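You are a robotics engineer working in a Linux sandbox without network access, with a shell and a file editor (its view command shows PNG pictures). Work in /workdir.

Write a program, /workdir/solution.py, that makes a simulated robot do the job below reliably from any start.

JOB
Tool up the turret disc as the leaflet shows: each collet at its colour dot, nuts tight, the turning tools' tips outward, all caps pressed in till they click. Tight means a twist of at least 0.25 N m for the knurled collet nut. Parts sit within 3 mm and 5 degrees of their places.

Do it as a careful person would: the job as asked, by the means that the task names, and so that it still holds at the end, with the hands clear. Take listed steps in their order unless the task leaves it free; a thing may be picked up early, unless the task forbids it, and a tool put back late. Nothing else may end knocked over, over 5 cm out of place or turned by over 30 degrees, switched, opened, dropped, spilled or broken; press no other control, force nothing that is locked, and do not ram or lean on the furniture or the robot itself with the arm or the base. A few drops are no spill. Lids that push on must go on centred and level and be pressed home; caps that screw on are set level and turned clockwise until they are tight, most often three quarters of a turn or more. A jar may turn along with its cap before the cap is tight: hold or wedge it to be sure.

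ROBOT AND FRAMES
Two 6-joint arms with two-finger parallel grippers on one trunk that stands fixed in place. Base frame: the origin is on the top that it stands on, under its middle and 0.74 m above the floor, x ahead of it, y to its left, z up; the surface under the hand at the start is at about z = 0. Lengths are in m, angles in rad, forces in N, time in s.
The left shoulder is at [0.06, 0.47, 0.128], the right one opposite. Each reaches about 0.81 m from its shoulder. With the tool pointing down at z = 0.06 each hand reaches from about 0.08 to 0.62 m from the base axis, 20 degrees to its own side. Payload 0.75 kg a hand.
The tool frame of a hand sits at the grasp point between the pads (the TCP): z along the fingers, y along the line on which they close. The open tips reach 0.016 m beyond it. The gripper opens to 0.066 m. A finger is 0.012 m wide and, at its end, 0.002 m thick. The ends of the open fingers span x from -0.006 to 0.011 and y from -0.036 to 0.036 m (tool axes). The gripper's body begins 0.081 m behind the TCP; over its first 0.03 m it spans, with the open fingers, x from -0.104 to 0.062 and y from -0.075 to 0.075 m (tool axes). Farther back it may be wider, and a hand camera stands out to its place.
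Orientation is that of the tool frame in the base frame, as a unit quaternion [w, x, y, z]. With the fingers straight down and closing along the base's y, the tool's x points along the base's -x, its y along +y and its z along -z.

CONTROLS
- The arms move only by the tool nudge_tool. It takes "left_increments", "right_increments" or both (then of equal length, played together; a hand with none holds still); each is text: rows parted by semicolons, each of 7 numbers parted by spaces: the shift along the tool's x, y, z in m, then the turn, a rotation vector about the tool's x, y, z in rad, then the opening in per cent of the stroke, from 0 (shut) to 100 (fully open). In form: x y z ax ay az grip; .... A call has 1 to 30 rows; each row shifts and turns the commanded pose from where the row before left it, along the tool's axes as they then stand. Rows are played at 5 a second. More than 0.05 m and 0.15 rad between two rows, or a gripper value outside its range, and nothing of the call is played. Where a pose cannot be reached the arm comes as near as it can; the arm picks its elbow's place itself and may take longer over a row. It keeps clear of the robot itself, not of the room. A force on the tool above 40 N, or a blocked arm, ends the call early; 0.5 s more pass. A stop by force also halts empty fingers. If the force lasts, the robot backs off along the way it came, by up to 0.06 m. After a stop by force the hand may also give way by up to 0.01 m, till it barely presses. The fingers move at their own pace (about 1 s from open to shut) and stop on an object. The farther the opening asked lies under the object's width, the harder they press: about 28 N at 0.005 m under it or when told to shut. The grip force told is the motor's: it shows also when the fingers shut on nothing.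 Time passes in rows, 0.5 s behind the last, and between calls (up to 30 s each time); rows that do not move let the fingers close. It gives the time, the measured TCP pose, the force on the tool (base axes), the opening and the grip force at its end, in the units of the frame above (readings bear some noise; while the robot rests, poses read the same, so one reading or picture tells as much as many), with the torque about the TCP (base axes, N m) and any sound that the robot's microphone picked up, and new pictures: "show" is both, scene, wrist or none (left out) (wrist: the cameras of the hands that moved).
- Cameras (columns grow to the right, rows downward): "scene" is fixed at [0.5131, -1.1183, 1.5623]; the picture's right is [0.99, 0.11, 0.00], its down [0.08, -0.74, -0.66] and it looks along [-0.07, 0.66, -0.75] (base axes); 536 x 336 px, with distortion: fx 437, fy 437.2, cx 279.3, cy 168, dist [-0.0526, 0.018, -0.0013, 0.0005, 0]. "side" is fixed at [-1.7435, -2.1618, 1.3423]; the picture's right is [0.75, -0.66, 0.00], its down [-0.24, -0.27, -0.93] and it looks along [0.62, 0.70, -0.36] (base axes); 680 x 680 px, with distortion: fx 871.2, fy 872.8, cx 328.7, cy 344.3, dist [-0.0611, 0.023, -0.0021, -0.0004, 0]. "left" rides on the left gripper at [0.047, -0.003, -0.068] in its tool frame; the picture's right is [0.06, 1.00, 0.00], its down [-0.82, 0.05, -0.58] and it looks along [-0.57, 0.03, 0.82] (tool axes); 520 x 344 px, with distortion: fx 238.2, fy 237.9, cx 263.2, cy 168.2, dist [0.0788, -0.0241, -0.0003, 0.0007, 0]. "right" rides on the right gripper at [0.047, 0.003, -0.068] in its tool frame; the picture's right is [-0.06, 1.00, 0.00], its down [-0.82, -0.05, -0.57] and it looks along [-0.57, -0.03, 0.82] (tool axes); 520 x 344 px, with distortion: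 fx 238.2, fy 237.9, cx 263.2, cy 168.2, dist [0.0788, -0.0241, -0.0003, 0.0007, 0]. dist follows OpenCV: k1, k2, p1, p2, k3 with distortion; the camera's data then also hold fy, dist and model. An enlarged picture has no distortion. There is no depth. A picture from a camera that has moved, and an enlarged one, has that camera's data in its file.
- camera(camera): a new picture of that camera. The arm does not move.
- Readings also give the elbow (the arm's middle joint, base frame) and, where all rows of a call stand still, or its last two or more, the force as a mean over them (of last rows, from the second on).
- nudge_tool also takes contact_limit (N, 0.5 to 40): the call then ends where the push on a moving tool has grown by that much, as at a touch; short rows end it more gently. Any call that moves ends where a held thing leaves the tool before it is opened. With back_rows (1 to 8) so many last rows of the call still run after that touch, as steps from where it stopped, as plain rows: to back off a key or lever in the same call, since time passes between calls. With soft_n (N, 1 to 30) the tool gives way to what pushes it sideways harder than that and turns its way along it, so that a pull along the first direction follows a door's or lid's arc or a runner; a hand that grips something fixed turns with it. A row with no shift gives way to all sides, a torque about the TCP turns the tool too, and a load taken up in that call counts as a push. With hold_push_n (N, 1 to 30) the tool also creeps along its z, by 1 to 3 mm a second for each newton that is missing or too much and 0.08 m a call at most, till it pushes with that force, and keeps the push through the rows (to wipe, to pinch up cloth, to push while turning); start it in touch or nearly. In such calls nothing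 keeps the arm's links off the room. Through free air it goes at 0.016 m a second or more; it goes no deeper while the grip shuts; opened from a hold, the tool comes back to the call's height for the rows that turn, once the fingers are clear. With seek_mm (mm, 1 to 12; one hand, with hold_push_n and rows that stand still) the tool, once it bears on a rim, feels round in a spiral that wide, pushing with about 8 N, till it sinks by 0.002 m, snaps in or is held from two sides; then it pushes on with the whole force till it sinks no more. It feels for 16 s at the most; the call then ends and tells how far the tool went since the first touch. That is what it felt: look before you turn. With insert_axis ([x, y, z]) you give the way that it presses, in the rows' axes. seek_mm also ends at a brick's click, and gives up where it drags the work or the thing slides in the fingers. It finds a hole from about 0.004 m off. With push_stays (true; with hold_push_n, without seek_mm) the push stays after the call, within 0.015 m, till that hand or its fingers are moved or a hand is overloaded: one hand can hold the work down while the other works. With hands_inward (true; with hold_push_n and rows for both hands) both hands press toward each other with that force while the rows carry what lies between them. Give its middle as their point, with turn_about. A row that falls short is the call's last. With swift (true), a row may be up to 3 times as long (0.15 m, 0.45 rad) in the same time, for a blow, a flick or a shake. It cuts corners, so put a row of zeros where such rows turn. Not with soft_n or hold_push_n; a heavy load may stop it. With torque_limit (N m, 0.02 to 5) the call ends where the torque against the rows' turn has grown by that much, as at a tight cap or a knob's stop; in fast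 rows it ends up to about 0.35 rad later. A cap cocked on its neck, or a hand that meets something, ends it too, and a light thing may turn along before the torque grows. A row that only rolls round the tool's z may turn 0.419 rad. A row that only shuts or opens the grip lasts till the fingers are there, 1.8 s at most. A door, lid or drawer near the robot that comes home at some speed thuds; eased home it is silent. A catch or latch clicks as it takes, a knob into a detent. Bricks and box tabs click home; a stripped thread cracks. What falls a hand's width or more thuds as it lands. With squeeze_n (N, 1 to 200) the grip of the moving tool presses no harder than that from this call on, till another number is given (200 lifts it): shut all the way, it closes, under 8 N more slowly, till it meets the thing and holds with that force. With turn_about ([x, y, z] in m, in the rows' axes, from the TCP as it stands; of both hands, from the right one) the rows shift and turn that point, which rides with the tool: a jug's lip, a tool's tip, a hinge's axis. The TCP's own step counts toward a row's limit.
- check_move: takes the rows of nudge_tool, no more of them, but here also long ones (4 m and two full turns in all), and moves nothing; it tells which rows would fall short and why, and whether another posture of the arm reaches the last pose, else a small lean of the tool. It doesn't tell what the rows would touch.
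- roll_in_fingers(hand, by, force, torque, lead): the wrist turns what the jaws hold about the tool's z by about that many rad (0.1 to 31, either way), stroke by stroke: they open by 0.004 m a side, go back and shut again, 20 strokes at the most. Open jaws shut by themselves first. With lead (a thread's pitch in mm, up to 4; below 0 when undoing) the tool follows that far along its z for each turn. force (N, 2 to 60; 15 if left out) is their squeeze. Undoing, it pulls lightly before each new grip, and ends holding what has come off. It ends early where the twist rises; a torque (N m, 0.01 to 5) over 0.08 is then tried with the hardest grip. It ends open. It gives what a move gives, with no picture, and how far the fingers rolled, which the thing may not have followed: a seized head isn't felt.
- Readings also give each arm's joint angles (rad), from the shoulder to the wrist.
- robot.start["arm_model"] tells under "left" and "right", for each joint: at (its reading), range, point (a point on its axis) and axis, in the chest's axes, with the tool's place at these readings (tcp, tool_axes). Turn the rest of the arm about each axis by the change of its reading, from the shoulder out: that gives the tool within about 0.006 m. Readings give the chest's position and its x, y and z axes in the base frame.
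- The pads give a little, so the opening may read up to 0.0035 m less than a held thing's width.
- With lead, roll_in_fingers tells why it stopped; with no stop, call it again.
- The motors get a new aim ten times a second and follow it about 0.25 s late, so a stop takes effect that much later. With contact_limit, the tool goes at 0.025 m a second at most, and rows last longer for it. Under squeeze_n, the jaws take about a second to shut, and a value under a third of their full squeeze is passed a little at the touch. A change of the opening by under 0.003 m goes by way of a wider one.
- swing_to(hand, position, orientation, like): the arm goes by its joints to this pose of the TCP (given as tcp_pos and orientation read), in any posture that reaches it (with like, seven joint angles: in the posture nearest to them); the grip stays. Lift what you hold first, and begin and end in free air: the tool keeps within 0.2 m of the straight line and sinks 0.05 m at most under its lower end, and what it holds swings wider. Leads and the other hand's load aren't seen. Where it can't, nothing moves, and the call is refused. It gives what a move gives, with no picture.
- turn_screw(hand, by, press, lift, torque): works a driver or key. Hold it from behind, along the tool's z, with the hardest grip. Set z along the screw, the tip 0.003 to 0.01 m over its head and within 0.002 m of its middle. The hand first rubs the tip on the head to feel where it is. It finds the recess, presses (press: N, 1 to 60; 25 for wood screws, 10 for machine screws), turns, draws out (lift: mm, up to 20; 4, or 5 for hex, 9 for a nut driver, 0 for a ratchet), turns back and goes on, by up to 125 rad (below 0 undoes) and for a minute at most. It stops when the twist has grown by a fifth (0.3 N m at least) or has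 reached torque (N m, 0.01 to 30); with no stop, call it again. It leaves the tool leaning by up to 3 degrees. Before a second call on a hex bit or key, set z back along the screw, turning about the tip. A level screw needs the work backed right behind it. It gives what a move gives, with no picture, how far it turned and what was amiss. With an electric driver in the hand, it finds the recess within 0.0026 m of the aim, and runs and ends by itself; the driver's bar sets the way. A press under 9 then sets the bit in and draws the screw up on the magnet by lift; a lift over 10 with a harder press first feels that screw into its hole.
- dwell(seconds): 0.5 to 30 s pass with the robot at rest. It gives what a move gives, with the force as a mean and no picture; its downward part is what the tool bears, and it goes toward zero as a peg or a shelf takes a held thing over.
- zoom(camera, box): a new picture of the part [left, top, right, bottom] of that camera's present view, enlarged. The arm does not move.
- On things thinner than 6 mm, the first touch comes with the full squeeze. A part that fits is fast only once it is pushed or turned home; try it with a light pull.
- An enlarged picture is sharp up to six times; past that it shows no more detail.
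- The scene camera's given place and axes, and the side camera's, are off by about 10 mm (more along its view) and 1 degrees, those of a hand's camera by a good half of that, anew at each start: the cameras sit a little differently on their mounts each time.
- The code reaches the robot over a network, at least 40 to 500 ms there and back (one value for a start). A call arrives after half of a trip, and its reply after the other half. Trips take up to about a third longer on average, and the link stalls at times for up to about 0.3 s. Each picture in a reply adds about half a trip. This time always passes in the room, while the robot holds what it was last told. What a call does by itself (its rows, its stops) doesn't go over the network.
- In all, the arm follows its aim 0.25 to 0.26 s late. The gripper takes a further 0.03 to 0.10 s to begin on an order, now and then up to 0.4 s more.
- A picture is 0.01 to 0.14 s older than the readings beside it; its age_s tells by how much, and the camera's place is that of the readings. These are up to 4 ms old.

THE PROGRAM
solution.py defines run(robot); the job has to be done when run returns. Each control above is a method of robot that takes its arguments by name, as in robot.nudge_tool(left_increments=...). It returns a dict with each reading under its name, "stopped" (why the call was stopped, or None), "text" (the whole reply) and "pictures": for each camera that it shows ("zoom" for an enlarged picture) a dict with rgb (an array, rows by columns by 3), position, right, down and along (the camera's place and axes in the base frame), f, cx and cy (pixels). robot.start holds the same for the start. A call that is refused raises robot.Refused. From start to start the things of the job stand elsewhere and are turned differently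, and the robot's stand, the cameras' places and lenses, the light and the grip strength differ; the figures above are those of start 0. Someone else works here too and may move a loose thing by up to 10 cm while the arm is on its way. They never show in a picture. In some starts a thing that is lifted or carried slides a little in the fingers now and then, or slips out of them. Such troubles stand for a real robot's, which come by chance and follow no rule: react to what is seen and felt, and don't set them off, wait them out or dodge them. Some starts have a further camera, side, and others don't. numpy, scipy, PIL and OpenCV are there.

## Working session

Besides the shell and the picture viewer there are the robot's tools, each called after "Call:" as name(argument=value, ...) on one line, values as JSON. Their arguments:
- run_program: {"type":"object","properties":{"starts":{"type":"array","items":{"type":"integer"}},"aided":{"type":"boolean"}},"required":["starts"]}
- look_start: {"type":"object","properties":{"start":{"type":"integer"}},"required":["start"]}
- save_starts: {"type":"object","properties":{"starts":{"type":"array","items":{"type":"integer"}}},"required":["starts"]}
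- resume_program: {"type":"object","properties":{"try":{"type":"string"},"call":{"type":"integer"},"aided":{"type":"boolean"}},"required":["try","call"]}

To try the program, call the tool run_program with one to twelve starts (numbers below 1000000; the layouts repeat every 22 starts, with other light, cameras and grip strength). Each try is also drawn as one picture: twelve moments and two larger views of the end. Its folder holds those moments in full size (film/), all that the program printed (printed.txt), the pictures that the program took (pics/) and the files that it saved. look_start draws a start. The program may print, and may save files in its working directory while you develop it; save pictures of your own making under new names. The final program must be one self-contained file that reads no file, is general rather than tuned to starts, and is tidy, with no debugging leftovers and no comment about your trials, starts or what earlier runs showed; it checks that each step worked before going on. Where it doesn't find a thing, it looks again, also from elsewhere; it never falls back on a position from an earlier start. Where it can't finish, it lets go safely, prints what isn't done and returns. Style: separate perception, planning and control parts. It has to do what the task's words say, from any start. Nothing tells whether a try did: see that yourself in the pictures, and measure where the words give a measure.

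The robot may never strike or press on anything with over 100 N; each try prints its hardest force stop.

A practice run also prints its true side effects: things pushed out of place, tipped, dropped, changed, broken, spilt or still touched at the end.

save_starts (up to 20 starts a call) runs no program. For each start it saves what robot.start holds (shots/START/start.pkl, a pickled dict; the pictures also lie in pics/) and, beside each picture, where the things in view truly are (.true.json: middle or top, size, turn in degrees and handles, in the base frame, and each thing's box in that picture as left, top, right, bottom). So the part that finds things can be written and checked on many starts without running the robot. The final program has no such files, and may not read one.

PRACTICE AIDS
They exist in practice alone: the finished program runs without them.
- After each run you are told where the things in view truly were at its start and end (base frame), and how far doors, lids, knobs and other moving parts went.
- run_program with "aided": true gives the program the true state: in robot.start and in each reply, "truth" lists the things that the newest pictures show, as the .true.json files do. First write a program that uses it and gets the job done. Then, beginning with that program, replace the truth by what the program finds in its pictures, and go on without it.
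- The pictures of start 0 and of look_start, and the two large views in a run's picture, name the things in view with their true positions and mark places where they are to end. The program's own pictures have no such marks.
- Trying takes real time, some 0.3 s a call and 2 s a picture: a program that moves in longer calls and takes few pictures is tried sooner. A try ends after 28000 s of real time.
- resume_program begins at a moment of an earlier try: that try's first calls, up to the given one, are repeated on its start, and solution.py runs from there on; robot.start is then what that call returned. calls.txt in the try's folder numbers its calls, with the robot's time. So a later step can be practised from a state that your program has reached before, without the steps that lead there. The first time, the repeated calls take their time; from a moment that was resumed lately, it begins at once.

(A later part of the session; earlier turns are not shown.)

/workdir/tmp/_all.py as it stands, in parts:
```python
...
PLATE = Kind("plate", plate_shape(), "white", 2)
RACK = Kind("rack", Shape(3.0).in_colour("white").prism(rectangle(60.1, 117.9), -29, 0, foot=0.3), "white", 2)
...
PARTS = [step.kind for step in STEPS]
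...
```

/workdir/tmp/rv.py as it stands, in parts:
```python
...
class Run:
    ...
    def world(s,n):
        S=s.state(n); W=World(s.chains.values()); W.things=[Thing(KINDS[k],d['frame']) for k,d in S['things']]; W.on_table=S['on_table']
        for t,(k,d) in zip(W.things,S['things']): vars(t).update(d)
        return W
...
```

Call:
run_program(starts=[163,164,165,166,167,168,169,170])

```text
start 163: the program ran to its end; ended at 2008 s after 1347 calls; force stops 0; side effects: none; picture: runs/041_start163/film.png
truly, at the start (base frame, m): collet holder middle [0.377, 0.605, 0.037], turned -42.0 degrees; red collet middle [0.371, -0.098, 0.038], turned -77.0 degrees; gold spot drill middle [0.431, -0.064, 0.037], turned -77.0 degrees; collet holder middle [0.574, 0.406, 0.037], turned -107.0 degrees; yellow collet middle [0.388, -0.172, 0.038], turned -77.0 degrees; black twist drill middle [0.441, -0.11, 0.042], turned -77.0 degrees; collet holder middle [0.244, 0.315, 0.037], turned 5.0 degrees; green collet middle [0.404, -0.245, 0.038], turned -77.0 degrees; silver reamer middle [0.452, -0.157, 0.041], turned -77.0 degrees; turning holder middle [0.52, 0.267, 0.037], turned 35.0 degrees; black facing tool middle [0.454, -0.206, 0.039], turned -77.0 degrees; turning holder middle [0.209, 0.573, 0.037], turned -153.0 degrees; silver threading tool middle [0.465, -0.253, 0.039], turned -77.0 degrees; knurled collet nut middle [0.09, 0.007, 0.013], turned 154.0 degrees; knurled collet nut middle [0.23, -0.02, 0.013], turned -52.0 degrees; knurled collet nut middle [0.258, -0.22, 0.013], turned 13.0 degrees
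truly, at the end (base frame, m): collet holder middle [0.298, 0.078, 0.065], turned 132.0 degrees; red collet middle [0.298, 0.078, 0.096], turned -84.0 degrees; gold spot drill middle [0.298, 0.078, 0.111], turned 45.0 degrees; collet holder middle [0.442, 0.078, 0.065], turned -138.0 degrees; yellow collet middle [0.443, 0.077, 0.096], turned 12.0 degrees; black twist drill middle [0.443, 0.077, 0.116], turned -3.0 degrees; collet holder middle [0.37, 0.252, 0.065], turned -93.0 degrees; green collet middle [0.37, 0.252, 0.096], turned 118.0 degrees; silver reamer middle [0.37, 0.252, 0.115], turned 174.0 degrees; turning holder middle [0.268, 0.15, 0.065], turned 0.0 degrees; black facing tool middle [0.259, 0.15, 0.113], turned -90.0 degrees; turning holder middle [0.472, 0.15, 0.065], turned 180.0 degrees; silver threading tool middle [0.48, 0.15, 0.113], turned 90.0 degrees; knurled collet nut middle [0.442, 0.078, 0.104], turned 173.0 degrees; knurled collet nut middle [0.37, 0.252, 0.104], turned -64.0 degrees; knurled collet nut middle [0.298, 0.078, 0.104], turned 143.0 degrees
The disc is tooled up.
calls 1347 troubles 0 MB 292 real 1478

start 164: the program ran to its end; ended at 2819 s after 1528 calls; force stops 0; side effects: none; picture: runs/041_start164/film.png
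truly, at the start (base frame, m): collet holder middle [0.326, 0.603, 0.023], turned 55.0 degrees; red collet middle [0.475, -0.008, 0.038], turned -123.0 degrees; gold spot drill middle [0.542, -0.027, 0.037], turned -123.0 degrees; collet holder middle [0.211, 0.246, 0.037], turned 30.0 degrees; yellow collet middle [0.434, -0.071, 0.038], turned -123.0 degrees; black twist drill middle [0.516, -0.067, 0.042], turned -123.0 degrees; collet holder middle [0.581, 0.567, 0.037], turned 45.0 degrees; green collet middle [0.393, -0.134, 0.038], turned -123.0 degrees; silver reamer middle [0.489, -0.107, 0.041], turned -123.0 degrees; turning holder middle [0.603, 0.476, 0.037], turned -179.0 degrees; black facing tool middle [0.456, -0.142, 0.039], turned -123.0 degrees; turning holder middle [0.485, 0.259, 0.037], turned 139.0 degrees; silver threading tool middle [0.43, -0.183, 0.039], turned -123.0 degrees; knurled collet nut middle [0.247, -0.034, 0.013], turned -61.0 degrees; knurled collet nut middle [0.277, -0.207, 0.013], turned 152.0 degrees; knurled collet nut middle [0.309, -0.138, 0.013], turned 92.0 degrees
truly, at the end (base frame, m): collet holder middle [0.37, 0.252, 0.065], turned -2.0 degrees; red collet middle [0.298, 0.077, 0.096], turned -119.0 degrees; collet holder middle [0.442, 0.078, 0.065], turned 42.0 degrees; yellow collet middle [0.442, 0.077, 0.096], turned 132.0 degrees; black twist drill middle [0.442, 0.077, 0.116], turned -49.0 degrees; collet holder middle [0.298, 0.078, 0.065], turned -47.0 degrees; green collet middle [0.37, 0.253, 0.096], turned 90.0 degrees; silver reamer middle [0.37, 0.253, 0.115], turned 102.0 degrees; turning holder middle [0.472, 0.15, 0.065], turned -180.0 degrees; black facing tool middle [0.26, 0.149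, 0.113], turned -90.0 degrees; turning holder middle [0.268, 0.15, 0.065], turned 0.0 degrees; silver threading tool middle [0.48, 0.15, 0.113], turned 90.0 degrees; knurled collet nut middle [0.37, 0.252, 0.104], turned -20.0 degrees; knurled collet nut middle [0.298, 0.078, 0.104], turned -31.0 degrees; knurled collet nut middle [0.442, 0.078, 0.104], turned 10.0 degrees; blue blanking cap middle [0.37, 0.048, 0.06], turned -58.0 degrees
the blue cap at station 8: the fingers shut to 0 mm on the blue cap
the spot drill at station 2: the spot drill is not where it was seen
the facing tool at station 1: the facing tool is not where it was seen
The disc is tooled up.
calls 1528 troubles 3 MB 328 real 1944

start 165: the program ran to its end; ended at 1890 s after 1222 calls; force stops 0; side effects: none; picture: runs/041_start165/film.png
truly, at the start (base frame, m): collet holder middle [0.486, 0.233, 0.037], turned 15.0 degrees; red collet middle [0.414, -0.142, 0.038], turned -105.0 degrees; gold spot drill middle [0.483, -0.139, 0.037], turned -105.0 degrees; collet holder middle [0.478, 0.343, 0.037], turned 108.0 degrees; yellow collet middle [0.394, -0.215, 0.038], turned -105.0 degrees; black twist drill middle [0.47, -0.186, 0.042], turned -105.0 degrees; collet holder middle [0.211, 0.26, 0.037], turned 86.0 degrees; green collet middle [0.375, -0.287, 0.038], turned -105.0 degrees; silver reamer middle [0.458, -0.232, 0.041], turned -105.0 degrees; turning holder middle [0.38, 0.541, 0.037], turned 12.0 degrees; black facing tool middle [0.437, -0.276, 0.039], turned -105.0 degrees; turning holder middle [0.576, 0.483, 0.037], turned -117.0 degrees; silver threading tool middle [0.425, -0.323, 0.039], turned -105.0 degrees; knurled collet nut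 middle [0.24, -0.077, 0.013], turned -79.0 degrees; knurled collet nut middle [0.185, -0.185, 0.013], turned 95.0 degrees; knurled collet nut middle [0.141, -0.274, 0.013], turned 176.0 degrees
truly, at the end (base frame, m): collet holder middle [0.32, 0.202, 0.065], turned -3.0 degrees; red collet middle [0.248, 0.028, 0.096], turned -64.0 degrees; gold spot drill middle [0.248, 0.028, 0.111], turned -93.0 degrees; collet holder middle [0.392, 0.028, 0.065], turned 42.0 degrees; yellow collet middle [0.392, 0.028, 0.096], turned -55.0 degrees; black twist drill middle [0.392, 0.028, 0.116], turned 28.0 degrees; collet holder middle [0.248, 0.028, 0.065], turned 42.0 degrees; green collet middle [0.32, 0.203, 0.096], turned 56.0 degrees; silver reamer middle [0.32, 0.203, 0.115], turned 0.0 degrees; turning holder middle [0.422, 0.1, 0.065], turned -89.0 degrees; black facing tool middle [0.21, 0.1, 0.113], turned -90.0 degrees; turning holder middle [0.218, 0.1, 0.065], turned 180.0 degrees; silver threading tool middle [0.43, 0.1, 0.113], turned 91.0 degrees; knurled collet nut middle [0.32, 0.202, 0.104], turned 50.0 degrees; knurled collet nut middle [0.248, 0.028, 0.104], turned 45.0 degrees; knurled collet nut middle [0.392, 0.028, 0.104], turned -86.0 degrees
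the turning holder at station 5: the fingers shut to 39 mm on the turning holder
The disc is tooled up.
calls 1222 troubles 1 MB 295 real 1387

start 166: the program ran to its end; ended at 1974 s after 1373 calls; force stops 0; side effects: none; picture: runs/041_start166/film.png
truly, at the start (base frame, m): collet holder middle [0.533, 0.184, 0.037], turned -21.0 degrees; red collet middle [0.414, -0.086, 0.038], turned -84.0 degrees; gold spot drill middle [0.477, -0.058, 0.037], turned -84.0 degrees; collet holder middle [0.217, 0.438, 0.037], turned -108.0 degrees; yellow collet middle [0.422, -0.161, 0.038], turned -84.0 degrees; black twist drill middle [0.483, -0.106, 0.042], turned -84.0 degrees; collet holder middle [0.588, 0.488, 0.037], turned 126.0 degrees; green collet middle [0.43, -0.236, 0.038], turned -84.0 degrees; silver reamer middle [0.488, -0.154, 0.041], turned -84.0 degrees; turning holder middle [0.421, 0.629, 0.037], turned 133.0 degrees; black facing tool middle [0.485, -0.202, 0.039], turned -84.0 degrees; turning holder middle [0.551, 0.381, 0.037], turned -43.0 degrees; silver threading tool middle [0.49, -0.25, 0.039], turned -84.0 degrees; knurled collet nut middle [0.206, 0.077, 0.013], turned -117.0 degrees; knurled collet nut middle [0.234, -0.1, 0.013], turned 132.0 degrees; knurled collet nut middle [0.28, -0.224, 0.013], turned -103.0 degrees
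truly, at the end (base frame, m): collet holder middle [0.37, 0.252, 0.065], turned -93.0 degrees; red collet middle [0.298, 0.077, 0.096], turned -77.0 degrees; gold spot drill middle [0.298, 0.078, 0.111], turned -7.0 degrees; collet holder middle [0.442, 0.078, 0.065], turned -138.0 degrees; yellow collet middle [0.443, 0.078, 0.096], turned -17.0 degrees; black twist drill middle [0.443, 0.078, 0.116], turned 13.0 degrees; collet holder middle [0.298, 0.078, 0.065], turned -48.0 degrees; green collet middle [0.371, 0.252, 0.096], turned 28.0 degrees; silver reamer middle [0.371, 0.252, 0.115], turned -154.0 degrees; turning holder middle [0.472, 0.15, 0.065], turned 91.0 degrees; black facing tool middle [0.259, 0.15, 0.113], turned -90.0 degrees; turning holder middle [0.268, 0.15, 0.065], turned -90.0 degrees; silver threading tool middle [0.48, 0.15, 0.113], turned 91.0 degrees; knurled collet nut middle [0.37, 0.252, 0.104], turned -53.0 degrees; knurled collet nut middle [0.442, 0.078, 0.104], turned 142.0 degrees; knurled collet nut middle [0.298, 0.078, 0.104], turned 99.0 degrees
The disc is tooled up.
calls 1373 troubles 0 MB 351 real 1462

start 167: the program ran to its end; ended at 2786 s after 1689 calls; force stops 0; side effects: none; picture: runs/041_start167/film.png
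truly, at the start (base frame, m): collet holder middle [0.195, 0.409, 0.037], turned -82.0 degrees; red collet middle [0.39, -0.13, 0.038], turned -81.0 degrees; gold spot drill middle [0.452, -0.098, 0.037], turned -81.0 degrees; collet holder middle [0.29, 0.207, 0.041], turned 90.0 degrees; yellow collet middle [0.402, -0.204, 0.038], turned -81.0 degrees; black twist drill middle [0.46, -0.146, 0.042], turned -81.0 degrees; collet holder middle [0.497, 0.037, 0.037], turned -161.0 degrees; green collet middle [0.414, -0.278, 0.038], turned -81.0 degrees; silver reamer middle [0.467, -0.193, 0.041], turned -81.0 degrees; turning holder middle [0.449, 0.177, 0.037], turned 75.0 degrees; black facing tool middle [0.466, -0.242, 0.039], turned -81.0 degrees; turning holder middle [0.349, 0.51, 0.037], turned -55.0 degrees; silver threading tool middle [0.475, -0.289, 0.039], turned -81.0 degrees; knurled collet nut middle [0.207, -0.094, 0.013], turned -47.0 degrees; knurled collet nut middle [0.039, -0.302, 0.013], turned 81.0 degrees; blue blanking cap middle [0.156, 0.136, 0.012], turned 84.0 degrees
truly, at the end (base frame, m): collet holder middle [0.248, -0.022, 0.065], turned -47.0 degrees; red collet middle [0.247, -0.022, 0.096], turned -18.0 degrees; gold spot drill middle [0.247, -0.022, 0.111], turned -18.0 degrees; collet holder middle [0.392, -0.022, 0.065], turned 132.0 degrees; yellow collet middle [0.392, -0.022, 0.096], turned -50.0 degrees; black twist drill middle [0.392, -0.022, 0.116], turned -79.0 degrees; collet holder middle [0.32, 0.152, 0.065], turned 88.0 degrees; green collet middle [0.32, 0.152, 0.096], turned 57.0 degrees; silver reamer middle [0.32, 0.152, 0.115], turned 26.0 degrees; turning holder middle [0.218, 0.05, 0.065], turned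 0.0 degrees; black facing tool middle [0.209, 0.05, 0.113], turned -90.0 degrees; turning holder middle [0.422, 0.05, 0.065], turned 90.0 degrees; silver threading tool middle [0.43, 0.05, 0.113], turned 90.0 degrees; knurled collet nut middle [0.248, -0.022, 0.104], turned 53.0 degrees; knurled collet nut middle [0.32, 0.152, 0.104], turned -103.0 degrees; knurled collet nut middle [0.392, -0.022, 0.104], turned -180.0 degrees
the spot drill at station 2: the spot drill is not where it was seen
the nut at station 7: the nut slipped from the left hand
the threading tool at station 5: the threading tool slipped from the right hand
the threading tool at station 5: no hand can get at the threading tool
the threading tool at station 5: no hand can get at the threading tool
the threading tool at station 5: no hand can get at the threading tool
the threading tool at station 5: no hand can get at the threading tool
the threading tool at station 5: no hand can get at the threading tool
the threading tool at station 5: no hand can get at the threading tool
the threading tool at station 5: no hand can get at the threading tool
The disc is tooled up.
calls 1689 troubles 10 MB 343 real 2106

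start 168: the program ran to its end; ended at 2586 s after 1628 calls; force stops 0; side effects: none; picture: runs/041_start168/film.png
truly, at the start (base frame, m): collet holder middle [0.331, 0.584, 0.037], turned 66.0 degrees; red collet middle [0.395, -0.163, 0.038], turned -77.0 degrees; gold spot drill middle [0.455, -0.128, 0.037], turned -77.0 degrees; collet holder middle [0.29, 0.288, 0.023], turned -162.0 degrees; yellow collet middle [0.411, -0.236, 0.038], turned -77.0 degrees; black twist drill middle [0.465, -0.175, 0.042], turned -77.0 degrees; collet holder middle [0.301, 0.457, 0.037], turned -53.0 degrees; green collet middle [0.428, -0.309, 0.038], turned -77.0 degrees; silver reamer middle [0.476, -0.221, 0.041], turned -77.0 degrees; turning holder middle [0.553, 0.3, 0.037], turned 28.0 degrees; black facing tool middle [0.478, -0.27, 0.039], turned -77.0 degrees; turning holder middle [0.566, 0.564, 0.037], turned 9.0 degrees; silver threading tool middle [0.489, -0.317, 0.039], turned -77.0 degrees; knurled collet nut middle [0.255, -0.087, 0.013], turned 120.0 degrees; knurled collet nut middle [0.159, -0.052, 0.013], turned -126.0 degrees; knurled collet nut middle [0.313, -0.226, 0.013], turned -148.0 degrees
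truly, at the end (base frame, m): collet holder middle [0.298, 0.028, 0.065], turned -138.0 degrees; red collet middle [0.297, 0.028, 0.096], turned -77.0 degrees; gold spot drill middle [0.297, 0.028, 0.111], turned -49.0 degrees; collet holder middle [0.37, 0.202, 0.065], turned -93.0 degrees; yellow collet middle [0.443, 0.028, 0.096], turned 72.0 degrees; black twist drill middle [0.443, 0.028, 0.116], turned 25.0 degrees; collet holder middle [0.442, 0.028, 0.065], turned -138.0 degrees; green collet middle [0.371, 0.202, 0.096], turned 57.0 degrees; silver reamer middle [0.371, 0.202, 0.115], turned -168.0 degrees; turning holder middle [0.268, 0.1, 0.065], turned -1.0 degrees; black facing tool middle [0.26, 0.1, 0.113], turned -91.0 degrees; turning holder middle [0.472, 0.1, 0.065], turned -1.0 degrees; silver threading tool middle [0.48, 0.1, 0.113], turned 90.0 degrees; knurled collet nut middle [0.442, 0.028, 0.104], turned 101.0 degrees; knurled collet nut middle [0.37, 0.202, 0.104], turned -121.0 degrees; knurled collet nut middle [0.298, 0.028, 0.104], turned 158.0 degrees
the turning holder at station 1: the turning holder is not where it was seen
the threading tool at station 5: something lies where the threading tool was to be put down
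The disc is tooled up.
calls 1628 troubles 2 MB 339 real 1850

start 169: the program ran to its end; ended at 2487 s after 1491 calls; force stops 0; side effects: none; picture: runs/041_start169/film.png
truly, at the start (base frame, m): collet holder middle [0.192, 0.118, 0.037], turned -125.0 degrees; red collet middle [0.422, -0.201, 0.038], turned -102.0 degrees; gold spot drill middle [0.491, -0.194, 0.037], turned -102.0 degrees; collet holder middle [0.27, 0.207, 0.037], turned -106.0 degrees; yellow collet middle [0.407, -0.274, 0.038], turned -102.0 degrees; black twist drill middle [0.481, -0.241, 0.042], turned -102.0 degrees; collet holder middle [0.615, 0.359, 0.037], turned -103.0 degrees; green collet middle [0.391, -0.348, 0.038], turned -102.0 degrees; silver reamer middle [0.471, -0.288, 0.041], turned -102.0 degrees; turning holder middle [0.147, 0.293, 0.023], turned -103.0 degrees; black facing tool middle [0.453, -0.333, 0.039], turned -102.0 degrees; turning holder middle [0.265, 0.441, 0.037], turned -11.0 degrees; silver threading tool middle [0.443, -0.38, 0.039], turned -102.0 degrees; knurled collet nut middle [0.167, -0.006, 0.013], turned 158.0 degrees; knurled collet nut middle [0.148, -0.164, 0.013], turned 32.0 degrees; knurled collet nut middle [0.22, -0.235, 0.013], turned 168.0 degrees
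truly, at the end (base frame, m): collet holder middle [0.298, -0.022, 0.065], turned -137.0 degrees; red collet middle [0.298, -0.022, 0.096], turned -100.0 degrees; gold spot drill middle [0.298, -0.022, 0.111], turned -93.0 degrees; collet holder middle [0.37, 0.152, 0.065], turned 177.0 degrees; yellow collet middle [0.442, -0.022, 0.096], turned -32.0 degrees; black twist drill middle [0.443, -0.022, 0.116], turned 29.0 degrees; collet holder middle [0.442, -0.022, 0.065], turned -137.0 degrees; silver reamer middle [0.371, 0.153, 0.115], turned 14.0 degrees; turning holder middle [0.268, 0.05, 0.065], turned -90.0 degrees; black facing tool middle [0.26, 0.05, 0.113], turned -90.0 degrees; turning holder middle [0.472, 0.05, 0.065], turned 179.0 degrees; silver threading tool middle [0.48, 0.05, 0.113], turned 90.0 degrees; knurled collet nut middle [0.37, 0.152, 0.104], turned 142.0 degrees; knurled collet nut middle [0.442, -0.022, 0.104], turned -165.0 degrees; knurled collet nut middle [0.298, -0.022, 0.104], turned 98.0 degrees; blue blanking cap middle [0.442, 0.122, 0.06], turned 102.0 degrees
the orange cap in the middle: the fingers shut to 0 mm on the orange cap
The disc is tooled up.
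calls 1491 troubles 1 MB 295 real 1696

start 170: the program ran to its end; ended at 2081 s after 1249 calls; force stops 0; side effects: none; picture: runs/041_start170/film.png
truly, at the start (base frame, m): collet holder middle [0.234, 0.432, 0.037], turned 41.0 degrees; red collet middle [0.482, -0.174, 0.038], turned -98.0 degrees; gold spot drill middle [0.55, -0.162, 0.037], turned -98.0 degrees; collet holder middle [0.192, 0.138, 0.037], turned -60.0 degrees; yellow collet middle [0.472, -0.249, 0.038], turned -98.0 degrees; black twist drill middle [0.543, -0.21, 0.042], turned -98.0 degrees; collet holder middle [0.271, 0.139, 0.037], turned 93.0 degrees; green collet middle [0.462, -0.323, 0.038], turned -98.0 degrees; silver reamer middle [0.537, -0.258, 0.041], turned -98.0 degrees; turning holder middle [0.211, 0.338, 0.037], turned 80.0 degrees; black facing tool middle [0.522, -0.304, 0.039], turned -98.0 degrees; turning holder middle [0.553, 0.357, 0.037], turned -35.0 degrees; silver threading tool middle [0.516, -0.352, 0.039], turned -98.0 degrees; knurled collet nut middle [0.316, -0.216, 0.013], turned 96.0 degrees; knurled collet nut middle [0.341, -0.302, 0.013], turned -116.0 degrees; knurled collet nut middle [0.241, -0.272, 0.013], turned -137.0 degrees
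truly, at the end (base frame, m): collet holder middle [0.37, 0.102, 0.065], turned -3.0 degrees; red collet middle [0.298, -0.072, 0.096], turned -122.0 degrees; gold spot drill middle [0.298, -0.072, 0.111], turned -96.0 degrees; collet holder middle [0.442, -0.072, 0.065], turned -138.0 degrees; yellow collet middle [0.443, -0.072, 0.096], turned -50.0 degrees; black twist drill middle [0.443, -0.072, 0.116], turned -61.0 degrees; collet holder middle [0.298, -0.072, 0.065], turned 133.0 degrees; green collet middle [0.37, 0.103, 0.096], turned -94.0 degrees; silver reamer middle [0.37, 0.103, 0.115], turned 13.0 degrees; turning holder middle [0.472, 0.0, 0.065], turned -88.0 degrees; black facing tool middle [0.26, 0.0, 0.113], turned -90.0 degrees; turning holder middle [0.268, 0.0, 0.065], turned -90.0 degrees; silver threading tool middle [0.48, 0.0, 0.113], turned 89.0 degrees; knurled collet nut middle [0.442, -0.072, 0.104], turned 26.0 degrees; knurled collet nut middle [0.298, -0.072, 0.104], turned -92.0 degrees; knurled collet nut middle [0.37, 0.102, 0.104], turned 6.0 degrees
The disc is tooled up.
calls 1249 troubles 0 MB 349 real 1474
```

```bash
cd /workdir; ls runs/041_start164 | head -50 | tr '\n' ' '; ls runs/041_start164/film; python -c "
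from PIL import Image
im=Image.open('runs/041_start164/film.png'); print(im.size)"
```

```text
calls.txt dev.txt film film.png log.pkl n0216_pre.png n0228_held.png n0230_seat.png n0248_pre.png n0260_held.png n0262_seat.png n0276_held.png n0278_seat.png n0298_pre.png n0310_held.png n0312_seat.png n0326_held.png n0328_seat.png n0347_pre.png n0384_pre.png n0396_held.png n0398_seat.png n0411_held.png n0413_seat.png n0426_held.png n0428_seat.png n0448_pre.png n0460_held.png n0462_seat.png n0482_done.png n0484_pre.png n0498_held.png n0500_seat.png n0522_done.png n0524_pre.png n0537_held.png n0539_seat.png n0558_done.png n0560_pre.png n0575_held.png n0577_seat.png n0600_done.png n0602_pre.png n0619_held.png n0621_seat.png n0641_done.png n0644_pre.png n0658_held.png n0660_seat.png n0661_seat.png 00_0s.png
01_55s.png
02_118s.png
03_224s.png
04_425s.png
05_681s.png
06_988s.png
07_1219s.png
08_1504s.png
09_1950s.png
10_2401s.png
11_2819s.png
(1280, 1000)
```

View /workdir/runs/041_start164/film.png

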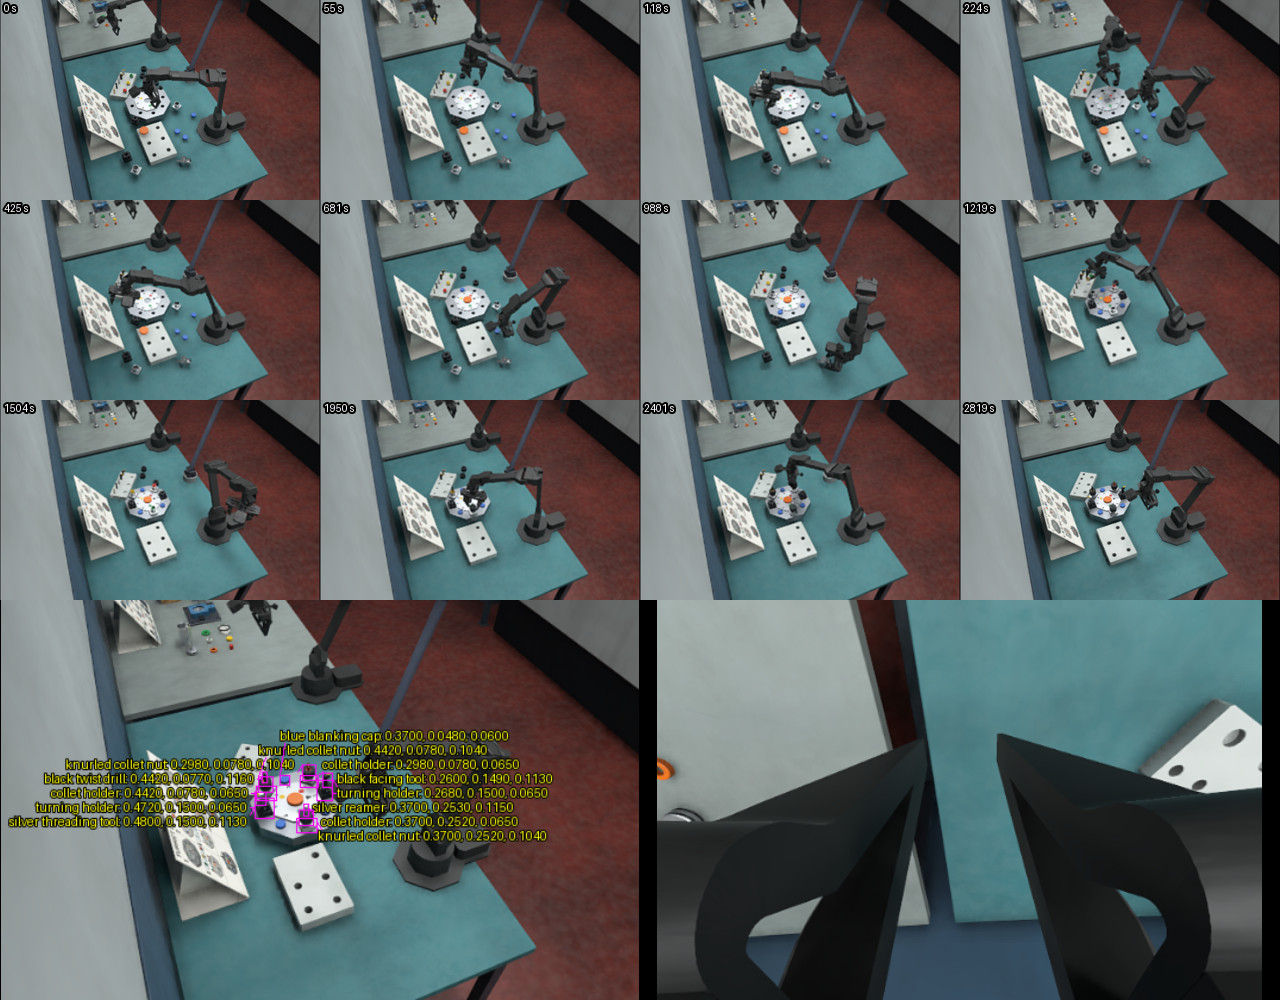

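```bash
cd /workdir && cat tmp/e15.py | head -80; grep -n -i "torque\|wrench\|click\|snap" runs/041_start164/dev.txt | head -20
```

```text
@hook(Arm,'move')
def _(old,s,*a,**k):
    h=heading(s.tool); r=old(s,*a,**k)
    if 'torque_limit' in k: say('  stroke %.0f tz %.2f'%(wrap(heading(s.tool)-h)/DEG,s.torque[2]),s.force,'gap %.1f'%s.gap,mm(s.tool[:3,3]))
    return r
@hook(Fitter,'wrench')
def _(old,s,arm,nut,friction):
    n=len(LOG); ok=old(s,arm,nut,friction); say('  wrench',ok,'friction %.2f'%friction,' '.join('%.2f'%c[3][arm.side+'_wrist_torque'][2] for c in LOG[n:])); return ok
_run=run
def run(robot):
    START.update(robot.start); START['pictures']={k:dict(p,rgb=np.zeros_like(p['rgb'])) for k,p in robot.start['pictures'].items() if k in('left','right')}
    try: _run(robot)
    except (Exception,Abort): traceback.print_exc(limit=-2)
    signal.alarm(0); savelog(); print('calls',CALLS[0],'troubles',len(TROUBLES),'MB',__import__('resource').getrusage(0).ru_maxrss//1024,'real %.0f'%(time.time()-BEGUN))
10:[239]     snap 
22:[289]     snap 
34:[338]     snap 
52:[439]     snap 
196:[1141]      stopped in row 10 (left hand): the torque grew by the amount asked; th
198:[1156]   wrench True friction 0.10 -0.01 0.21 0.27 0.31 0.19 0.21 0.14 0.07 0.04 0.09 0.29 0.44 0.43
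220:[1257]      stopped in row 6 (left hand): the torque grew by the amount asked; the
222:[1271]   wrench True friction 0.10 0.02 0.26 0.21 0.23 0.15 0.13 0.08 0.01 0.12 0.31 0.50 0.51
240:[1364]      stopped in row 12 (left hand): the torque grew by the amount asked; th
242:[1370]   wrench True friction 0.08 0.02 0.22 0.34 0.54
```

```bash
cd /workdir && grep -n "" runs/041_start167/dev.txt | tail -75 | cut -c1-220
```

```text
207:[1066]  done 0.58 [0.5 0.4 2. ] tilt 0.5
208:[1066] == the nut at station 2 t=1599 real 1182
209:[1066] pick nut [ 186.  -172.5   14.1] up -1.0 l p140 h11 w41 c0.4 o58
210:[1069]  pre 0.73 [-1.7 -1.6  3.5]
211:[1075]  grabbed gap 40.2 [-1.   0.6 -0.1 -0.1 -0.1 -0.2]
212:[1080] hand over [349.8  65.6 213.5] l p139 h10 w41 c0.5 o53 | r p-4 h13 w41 c0.2 o53
213:[1083]  held 0.54 [0.3 0.1 0.2] [ 0.4 -0.  -0.3]
214:[1086]  offer 0.53/178 [ 0.1 -1.4 -0.7]
215:[1092]  grabbed gap 40.2 [ 1.5  0.   0.3 -0.2  0.   0. ]
216:[1099] insert the nut at station 2 r p-4 h13 w41 c0.1 o58
217:[1101]  held 0.45 [-0.1 -0.1  1.6] [ 0.4  0.2 -0. ]
218:[1103]  seat disc 0.66/199 [ 0.6  0.1 -0.3]
219:[1104]  seat collet holder 0.54/177 [-0.4  0.7 -0.4]
220:[1123]  lower False (0.3, 0) -0.3,1.6,84 0.3,0.9,77 0.9,0.6,71 0.8,0.4,64 0.1,0.1,56 0.3,0.2,50 0.3,1.3,44 0.3,1.1,38 0.0,0.9,32 0.1,0.8,32 0.9,1.1,31 0.6,1.0,27 0.5,0.9,24 0.4,0.0,21 -0.0,-0.2,18 0.0,-0.3,16 1.0,-0.
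221:[1132]  held 0.44 [ 0.4 -0.2  0.3] [ 0.4  6.6 -0.1]
222:[1134]  seat disc 0.64/169 [ 0.6  0.  -0.1]
223:[1135]  seat collet holder 0.55/193 [-0.3  0.6 -0. ]
224:[1151]  lower True (0.3, 0) -0.2,1.0,85 0.5,0.8,79 0.2,0.8,72 0.8,0.9,68 -0.3,0.6,59 0.5,-0.2,55 -0.1,-0.6,48 0.3,-0.8,44 0.7,-1.0,38 0.6,-0.2,31 0.6,0.2,27 0.8,0.5,23 0.5,0.6,18 -0.4,0.1,15 0.2,0.2,11 0.1,-0.2,6(8N)
225:[1157]  done 0.52 [-0.3  0.2  5.9] tilt 0.6
226:[1159]  done 0.67 [-0.4  0.4  5.6] tilt 0.5
227:[1171]   stroke 166 tz 0.11 [ 2.2  3.  -0.3] gap 41.4 [248.8 -21.6 117.3]
228:[1177]   stroke 166 tz 0.05 [1.3 4.2 5.2] gap 40.2 [248.  -21.8 120.9]
229:[1183]   stroke 165 tz 0.05 [-0.2  1.6  4.6] gap 41.4 [248.6 -21.5 122.1]
230:[1189]   stroke 166 tz 0.05 [1.  1.7 3.6] gap 40.2 [248.8 -21.8 118.9]
231:[1195]   stroke 166 tz 0.05 [-1.2 -1.9  1.7] gap 41.2 [248.3 -21.5 118. ]
232:[1200]      stopped in row 30 (right hand): the torque grew by the amount asked; t
233:[1200]   stroke -132 tz -0.07 [-2.  -2.4 -0.3] gap 40.6 [248.6 -21.2 117. ]
234:[1208]   wrench True friction 0.05 0.03 0.12 0.17 0.18 0.28 0.46
235:[1215]  done 0.62 [-0.6  0.1  0.7] tilt 0.6
236:[1215] == the facing tool at station 1 t=1853 real 1380
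237:[1215] pick facing tool [ 464.3 -241.1   40.7] up 1.0 r p-19 h28 w12 c1.0 o28
238:[1217]  pre 0.59 [-0.1 -0.8 -0.4]
239:[1223]  grabbed gap 11.2 [-2.7  0.5 -0.7  0.3  0.5 -0.4]
240:[1227] insert the facing tool at station 1 r p-19 h29 w12 c1.8 o28
241:[1229]  held 0.59 [-3.1 -0.3  1.8] [-0.3  0.   0. ]
242:[1231]  seat disc 0.64/188 [ 1.2 -0.3 -0.2]
243:[1232]  seat turning holder 0.43/158 [ 0.1  0.1 -0.2]
244:[1242]  lower True (0.3, 0) 1.0,3.0,42 0.0,-0.7,27 -0.6,-0.6,27 -0.3,-0.5,27 0.3,0.1,26 0.5,0.4,23 1.0,0.3,20 0.8,0.3,12 0.7,0.3,5 0.9,0.2,0
245:[1248]  done 0.44 [ 0.5  0.6 -0.5] tilt 1.3
246:[1248] == the threading tool at station 5 t=1888 real 1404
247:[1248] pick threading tool [ 474.7 -287.5   40.5] up 1.0 r p-70 h36 w12 c2.0 o28
248:[1251]  pre 0.35 [ 1.2 -4.6 -0. ]
249:[1257]  grabbed gap 11.2 [ 0.4 -0.3 -0.6 -0.2 -0.2  1. ]
250:[1262] set down [ 184.2 -166.4    6. ] up 0.0 r p-70 h36 w12 c0.9 o28
251:[1264]     thud stopped in row 16 (right hand): the held thing left the tool; the comm
252:[1264] TROUBLE the threading tool slipped from the right hand
253:[1302] TROUBLE no hand can get at the threading tool
254:[1342] TROUBLE no hand can get at the threading tool
255:[1383] TROUBLE no hand can get at the threading tool
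256:[1423] TROUBLE no hand can get at the threading tool
257:[1464] TROUBLE no hand can get at the threading tool
258:[1510] TROUBLE no hand can get at the threading tool
259:[1551] TROUBLE no hand can get at the threading tool
260:[1593] pick threading tool [182.3 -35.1   6.9] up 0.0 r p90 h17 w12 c1.6 o28
261:[1595]  pre 0.43 [ 0.6 -0.7  0.1]
262:[1602]  grabbed gap 11.2 [ 0.6  0.8  0.4  0.2  0.3 -0.5]
263:[1607] hand over [271.3 -70.3 205.9] r p90 h17 w12 c0.1 o24 | l p-25 h38 w12 c0.3 o24
264:[1610]  held 0.62 [ 0.7 -0.4 -0.8] [-0.1 -1.5  0. ]
265:[1613]  offer 0.61/168 [ 1.5 -1.1  1.8]
266:[1619]  grabbed gap 11.2 [-0.2  1.4 -0.7  0.1 -0.1  0. ]
267:[1625] insert the threading tool at station 5 l p-25 h39 w12 c0.9 o28
268:[1628]  held 0.68 [-0.4  0.2  0.8] [ 0.5  0.8 -0.1]
269:[1630]  seat disc 0.70/30 [-0.5 -0.1 -0.4]
270:[1631]  seat turning holder 0.49/81 [ 1.4  0.4 -0.2]
271:[1642]  lower False (0.3, 0) -1.4,-1.0,40 0.6,-0.0,38 0.8,-0.4,35 0.6,-0.1,31 0.4,0.6,27 0.6,0.3,27 0.7,0.1,26 0.5,-0.6,26(6N) 0.9,-1.1,26(8N) 1.5,-1.8,26(10N)
272:[1647]  held 0.66 [1.4 0.3 2.1] [ 0.  1. -0.]
273:[1649]  seat disc 0.69/32 [-0.5 -0.6 -0.3]
274:[1650]  seat turning holder 0.46/92 [1.4 0.4 0.1]
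275:[1661]  lower False (0.3, 0) -2.0,-2.1,43 1.1,0.3,39 0.7,0.7,35 0.9,0.1,32 0.7,0.4,28 0.8,0.0,28 0.5,-0.2,25 0.6,-0.4,24 1.1,-0.8,24(8N) 1.7,-1.3,24(10N) 1.9,-1.3,23(12N)
276:[1666]  held 0.63 [ 0.3  0.3 -0.1] [-0.   1.3  0. ]
277:[1668]  seat disc 0.71/32 [-0.6 -0.3 -0.2]
278:[1669]  seat turning holder 0.43/87 [1.1 0.6 0.1]
279:[1681]  lower True (-1, 0) -2.0,-1.6,40 -1.1,-1.6,36 -2.1,0.3,29 -0.1,-0.3,29 0.1,0.0,27 -0.3,0.5,25 -0.3,-0.1,22 -0.3,-0.1,20 -0.1,-0.1,14 0.0,0.0,8 -0.2,-0.1,3 0.1,-0.3,0
280:[1688]  done 0.55 [0.2 0.7 0.6] tilt 0.4
281:[1688] == clearing the hands t=2782 real 2104
```

```bash
cd /workdir && cat src/n_routes.py
```

```text
# =============================================================================
# Planning: how a part gets to its place
# =============================================================================

class Route(NamedTuple):
    """The next leg of a part's way: to its "seat", to the "table" or there "anyhow", or through the "air" to the taker."""
    cost: float
    way: str = ""
    start: Hold = NO_HOLD
    end: Hold = NO_HOLD
    taker: Hold = NO_HOLD


NO_ROUTE = Route(np.inf)
HOVER = 24    # how many millimetres above its seat's mouth a part is held while the seat is looked at
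RUN_UP = 0.032   # a straight way of this length takes up the joints' play


@lru_cache(maxsize=None)
def meeting_places():
    """Poses, above everything on the disc, at which a part may change hands."""
    turns = [turn(UP, yaw * DEG) @ turn(Y_AXIS, tilt * DEG) @ turn(UP, spin * DEG)
             for yaw in range(0, 360, 30) for tilt in range(0, 181, 30) for spin in range(0, 360, 30)]
    return np.array([shift(x, y, 0.22) @ turned for x in (0.24, 0.34) for y in (-0.06, 0.06) for turned in turns])


def free_spots(world, bodies, chains, count=14):
    """Roomy places on the table that the arms reach easily, and what each costs."""
    inside = cv2.erode(world.on_table.astype(np.uint8), np.ones((25, 25)))[::4, ::4] > 0
    spots = world.grid[::4, ::4][inside & (world.grid[::4, ::4, 0] > 0.09)]
    room = np.min([shape.distance_to(apply(inverse(frame), spots + UP * height))
                   for shape, frame in bodies for height in (0.01, 0.04)], axis=0)
    costs = 2 * ramp(room, 0.11, 0.045)
    for chain in chains:
        costs += ramp(np.abs(np.linalg.norm((spots - chain.shoulder)[:, :2], axis=1) - 0.4), 0.05, 0.25)
    chosen = []
    for i in np.argsort(costs):
        if len(chosen) < count and room[i] > 0.045 and all(np.linalg.norm(spots[i] - spots[k]) > 0.055 for k in chosen):
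            chosen.append(i)
    return spots[chosen], costs[chosen]


class Router:
    """Finds the best way for one part to its seat: in one grasp if that is easy, else by a change of grasp."""

    EASY = 5.0
    CHANGE = 3.0

    def __init__(self, world, chains, step, thing, leeway=False):
        self.world, self.chains, self.step, self.thing, self.leeway = world, chains, step, thing, leeway
        self.kind, self.target = step.kind, world.all_of(DISC)[0].frame @ step.place
        self.bodies = world.bodies(thing)
        self.obstacles = Obstacles(self.bodies, setbacks=world.setbacks)

    def options(self, chain, grasps, frames, **details):
        places = [self.kind.twins(frame) for frame in frames]
        return Options(chain, self.obstacles, self.kind, grasps, places, leeway=self.leeway, **details)

    def at_seat(self, chain, grasps, short=0.0):
        entry, over = self.step.entry * MM, self.step.over * MM
        return self.options(chain, grasps, [shift(z=short) @ self.target], rise=entry + over + HOVER * MM - short,
                            lean=1.2, blind=2, floor=self.target[2, 3] + entry * (not over))

    @cached_property
    def seats(self):
        return {chain: self.at_seat(chain, grasps_of(self.kind)) for chain in self.chains}

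    @cached_property
    def picks(self):
        floor = self.world.ground(self.thing.middle)
        return [self.options(chain, grasps_of(self.kind), [self.thing.frame], rise=0.04, floor=floor) for chain in self.chains]

    def direct(self, sources):
        """The best route in one grasp. A part that is already held may be left to sink the last of its way."""
        routes = []
        for source in sources:
            seats = [(0, self.seats[source.chain])] if not isinstance(source, InHand) else [
                (extra, self.at_seat(source.chain, source.grasps, short * MM))
                for extra, short in ((0, 3), (3, max(5, 0.4 * self.step.entry)))]
            for extra, seat in seats:
                cost, holds = best_grasp([source, seat])
                routes.append(Route(cost + extra, "seat", *holds))
        return cheapest(routes)

    def indirect(self, sources, best):
        """The best route with a change of grasp, or the given one if that is no worse."""
        upright, *other_rests = self.kind.rests
        searches = [lambda source: self.by_air(source)]
        if self.kind.stands:
            searches.insert(0, lambda source: self.by_table(source, upright))
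        searches += [lambda source, rest=rest: self.by_table(source, rest) for rest in other_rests]
        for count, search in enumerate(searches):
            if best.cost > self.EASY + 4 * count:
                best = cheapest([best] + [search(source) for source in sources])
        return best

    def on_table(self, stage, rest, frames):
        """The options to put down, or take up, the part in a resting pose with a grasp that suits the stage."""
        tools = self.kind.twins(rest) @ np.array([grasp.frame for grasp in stage.grasps])[:, None]
        grasps = shortlist(stage, (lowest_point(tools) > stage.least_gap).any(axis=1))
        return grasps and self.options(stage.chain, grasps, frames, rise=0.03)

    def by_table(self, source, rest, onward=True):
        """Put the part down; with onward, so that an arm can take it from there straight to its seat."""
        routes = [NO_ROUTE]
        rolls = abs(rest[2, 2]) < 0.9 and not self.kind.symmetry
        for seat in self.seats.values() if onward else [source]:
            if np.isinf(seat.bound).all() or np.isinf(source.bound).all():
                continue
            spots, costs = free_spots(self.world, self.bodies, {source.chain, seat.chain})
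            headings = self.kind.headings(rest, 30 * DEG)
            frames = [shift(*spot) @ turn(UP, angle) @ rest for spot in spots for angle in headings]
            sides = [self.on_table(stage, rest, frames) for stage in ((source, seat) if onward else (source,))]
            if frames and all(sides):
                cost, (end, *_) = best_place(sides, np.repeat(costs, len(headings)))
                if cost < np.inf:
                    routes.append(Route(cost + self.CHANGE + 3 * rolls, "table", self.start_for(source, end), end))
        return cheapest(routes)

    @staticmethod
    def start_for(source, hold):
        return source.best(next(i for i, grasp in enumerate(source.grasps) if grasp.frame is hold.grasp.frame))

    def by_air(self, source):
        """Hand the part to the other arm, in a grasp with which that one can seat it."""
        seat = next(options for chain, options in self.seats.items() if chain is not source.chain)
        gives, takes = self.sample(source), self.sample(seat)
        if not len(gives) or not len(takes):
            return NO_ROUTE
        spins = self.kind.twins(np.eye(4), 4)
        give_tools = np.array([source.grasps[i].frame for i in gives])
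        take_tools = spins[:, None] @ np.array([seat.grasps[i].frame for i in takes])
        give_costs, take_costs = ((stage.own + stage.bound[:, 0])[some] for stage, some in ((source, gives), (seat, takes)))
        pairs = self.nearness(give_tools, take_tools)
        tries = 150
        while tries:
            spin, a, b = np.unravel_index((pairs + give_costs[:, None] + take_costs).argmin(), pairs.shape)
            if np.isinf(pairs[spin, a, b] + give_costs[a] + take_costs[b]):
                break
            start, end = source.best(gives[a]), seat.best(takes[b])
            exact = source.own[gives[a]] + start.cost, seat.own[takes[b]] + end.cost
            if exact != (give_costs[a], take_costs[b]):
                give_costs[a], take_costs[b] = exact
                continue
            route = self.meeting(start, end._replace(grasp=end.grasp._replace(frame=take_tools[spin, b])))
            if route.cost < np.inf:
                return route._replace(cost=route.cost + sum(exact) + pairs[spin, a, b] + self.CHANGE + 1)
            alike = [[stage.grasps[i].family == hold.grasp.family for i in some]
                     for stage, some, hold in ((source, gives, start), (seat, takes, end))]
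            pairs[spin][np.ix_(*alike)] += 0.4
            pairs[spin, a, b] = np.inf
            tries -= 1
        return NO_ROUTE

    @staticmethod
    def sample(stage, most=900):
        """The numbers of some grasps that may work at a stage, drawn more densely from the better ones."""
        bounds = stage.own + stage.bound[:, 0]
        order = np.argsort(bounds)[:np.isfinite(bounds).sum()]
        return order[np.unique((np.linspace(0, 1, most, endpoint=False) ** 2 * len(order)).astype(int))] if len(order) > most else order

    @staticmethod
    def nearness(gives, takes):
        """A rough cost for how near two hands on one part come to each other."""
        pads = [(tools @ (PAD_X, 0, TIP_Z - 5 * MM, 1))[..., 2].astype(np.float32) for tools in (gives, takes)]
        apart = np.abs(pads[0][:, None] - pads[1][:, None])
        facing, crossed = (gives[:, :3, axis].astype(np.float32) @ takes[..., :3, axis].swapaxes(1, 2).astype(np.float32)
                           for axis in (2, 1))
        costs = 2 * ramp(facing, -0.5, 0.1) + 2 * ramp(apart, 0.028, 0.012) * (0.3 + 0.7 * crossed ** 2)
        return np.where((facing > 0.2) | ((apart < 0.013) & (np.abs(crossed) > 0.5)), np.inf, costs)

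    def meeting(self, giver, taker):
        """The route by which one hold's hand passes the part to the other's, if they leave each other room."""
        room = ROOMY
        for mover, stayer in ((giver, taker), (taker, giver)):
            still = Obstacles([(hand_shape(round(stayer.grasp.width)), stayer.grasp.frame)], table=False)
            room = min(room, still.clearance_along(hand_at(mover.grasp.width + 12), way_in(mover.grasp.frame)))
        if room < 4 * MM:
            return NO_ROUTE
        frames = meeting_places() @ shift(*-self.kind.shape.middle)
        sides = [Options(hold.chain, self.obstacles, self.kind, [hold.grasp._replace(cost=0.0)], frames[:, None], lean=0.1)
                 for hold in (giver, taker)]
        wrists = [(frames @ hold.grasp.frame @ (0, 0, -hold.chain.hand, 1))[:, 1] for hold in (giver, taker)]
        apart = (wrists[0] - wrists[1]) * np.sign(giver.chain.shoulder[1])
        cost, holds = best_place(sides, np.where(apart > 0.2, ramp(apart, 0.3, 0.2), np.inf))
        if cost == np.inf:
            return NO_ROUTE
        end, taking = (hold._replace(opening=min(66, hold.grasp.width + 12)) for hold in holds)
        return Route(cost + ramp(room, 10 * MM, 4 * MM), "air", giver, end, taking)

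    def aside(self, sources):
        """Put the part down in a roomier place, upright if that can be done."""
        routes = [self.by_table(source, rest, onward=False) for rest in self.kind.free_rests for source in sources]
        return cheapest(routes)

    def anyhow(self, source):
        """Bring a held part as near to the table as the hand can, whichever way up that leaves it."""
        tool = POINTING_DOWN
        frame = tool @ inverse(source.grasps[0].frame)
        lowest = min(apply(frame, self.kind.shape.corners)[:, 2].min(), lowest_point(tool) - 3 * MM)
        route = self.by_table(source, shift(z=-lowest) @ frame, onward=False)
        return route._replace(way=route.way and "anyhow")

    def onward(self, source):
        """The best next leg for a part that is held."""
        route = self.indirect([source], self.direct([source]))
        route = route if route.cost < np.inf else self.aside([source])
        return route if route.cost < np.inf else self.anyhow(source)


def choose_part(world, chains, step, things):
    """Which of some loose parts is best brought to a step's seat, and by which route."""
    for leeway in (False, True):
        routers = [Router(world, chains, step, thing, leeway) for thing in things]
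        route, chosen = min(((router.direct(router.picks), router) for router in routers), key=lambda pair: pair[0].cost)
        for router in routers:
            better = router.indirect(router.picks, route)
            if better is not route:
                route, chosen = better, router
        if route.cost == np.inf:
            route, chosen = min(((router.aside(router.picks), router) for router in routers), key=lambda pair: pair[0].cost)
        if route.cost < np.inf:
            break
    return chosen.thing, route
```

```bash
cd /workdir && cat > tmp/t119.py <<'E'
exec(open('/workdir/tmp/rv.py').read())
R=Run('041_start167')
for k in sorted(R.D['states']):
    if 1255<k<1600:
        W=R.world(k)
        print(k,[(t.kind.name,np.round(t.middle*1e3,1),np.round(t.frame[:3,2],2),np.round(t.frame[:3,0],2)) for t in W.things if t.kind in PARTS and not t.fitted], [(t.kind.name,np.round(t.middle*1e3)) for t in W.things if t.kind in (RACK,PLATE)])
E
python tmp/t119.py
```

```text
1262 [('threading tool', array([ 474.7, -292. ,   81.8]), array([0.01, 0.  , 1.  ]), array([-0.97, -0.23,  0.01]))] [('plate', array([362., 343.,  18.])), ('rack', array([ 433., -196.,   14.]))]
1264 [('threading tool', array([ 262.8, -176.1,    7.7]), array([0.7 , 0.67, 0.25]), array([-0.66,  0.74, -0.12]))] [('plate', array([362., 343.,  18.])), ('rack', array([ 433., -196.,   14.]))]
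1302 [('threading tool', array([181.8, -35.2,   6.1]), array([ 0.67, -0.75,  0.01]), array([0.75, 0.67, 0.01]))] [('plate', array([362., 343.,  18.])), ('rack', array([ 432., -199.,   15.]))]
1342 [('threading tool', array([182. , -35.5,   6.3]), array([ 0.66, -0.75,  0.02]), array([ 0.75,  0.66, -0.01]))] [('plate', array([362., 343.,  18.])), ('rack', array([ 432., -199.,   15.]))]
1383 [('threading tool', array([181.5, -35.2,   5.5]), array([ 0.66, -0.75,  0.02]), array([ 0.75,  0.66, -0.01]))] [('plate', array([362., 343.,  18.])), ('rack', array([ 432., -199.,   15.]))]
1423 [('threading tool', array([181.5, -35.5,   5.5]), array([ 0.66, -0.75,  0.02]), array([ 0.75,  0.66, -0.02]))] [('plate', array([362., 343.,  18.])), ('rack', array([ 432., -199.,   15.]))]
1464 [('threading tool', array([180.7, -35.7,   5.7]), array([ 0.67, -0.74, -0.01]), array([ 0.74,  0.67, -0.1 ]))] [('plate', array([362., 343.,  18.])), ('rack', array([ 432., -199.,   15.]))]
1510 [('threading tool', array([182.1, -35.4,   6.1]), array([ 0.66, -0.75,  0.04]), array([ 0.75,  0.66, -0.02]))] [('plate', array([362., 343.,  18.])), ('rack', array([ 432., -199.,   15.]))]
1551 [('threading tool', array([182.3, -36. ,   7.4]), array([ 0.66, -0.75,  0.02]), array([ 0.75,  0.66, -0.03]))] [('plate', array([362., 343.,  18.])), ('rack', array([ 432., -199.,   15.]))]
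```

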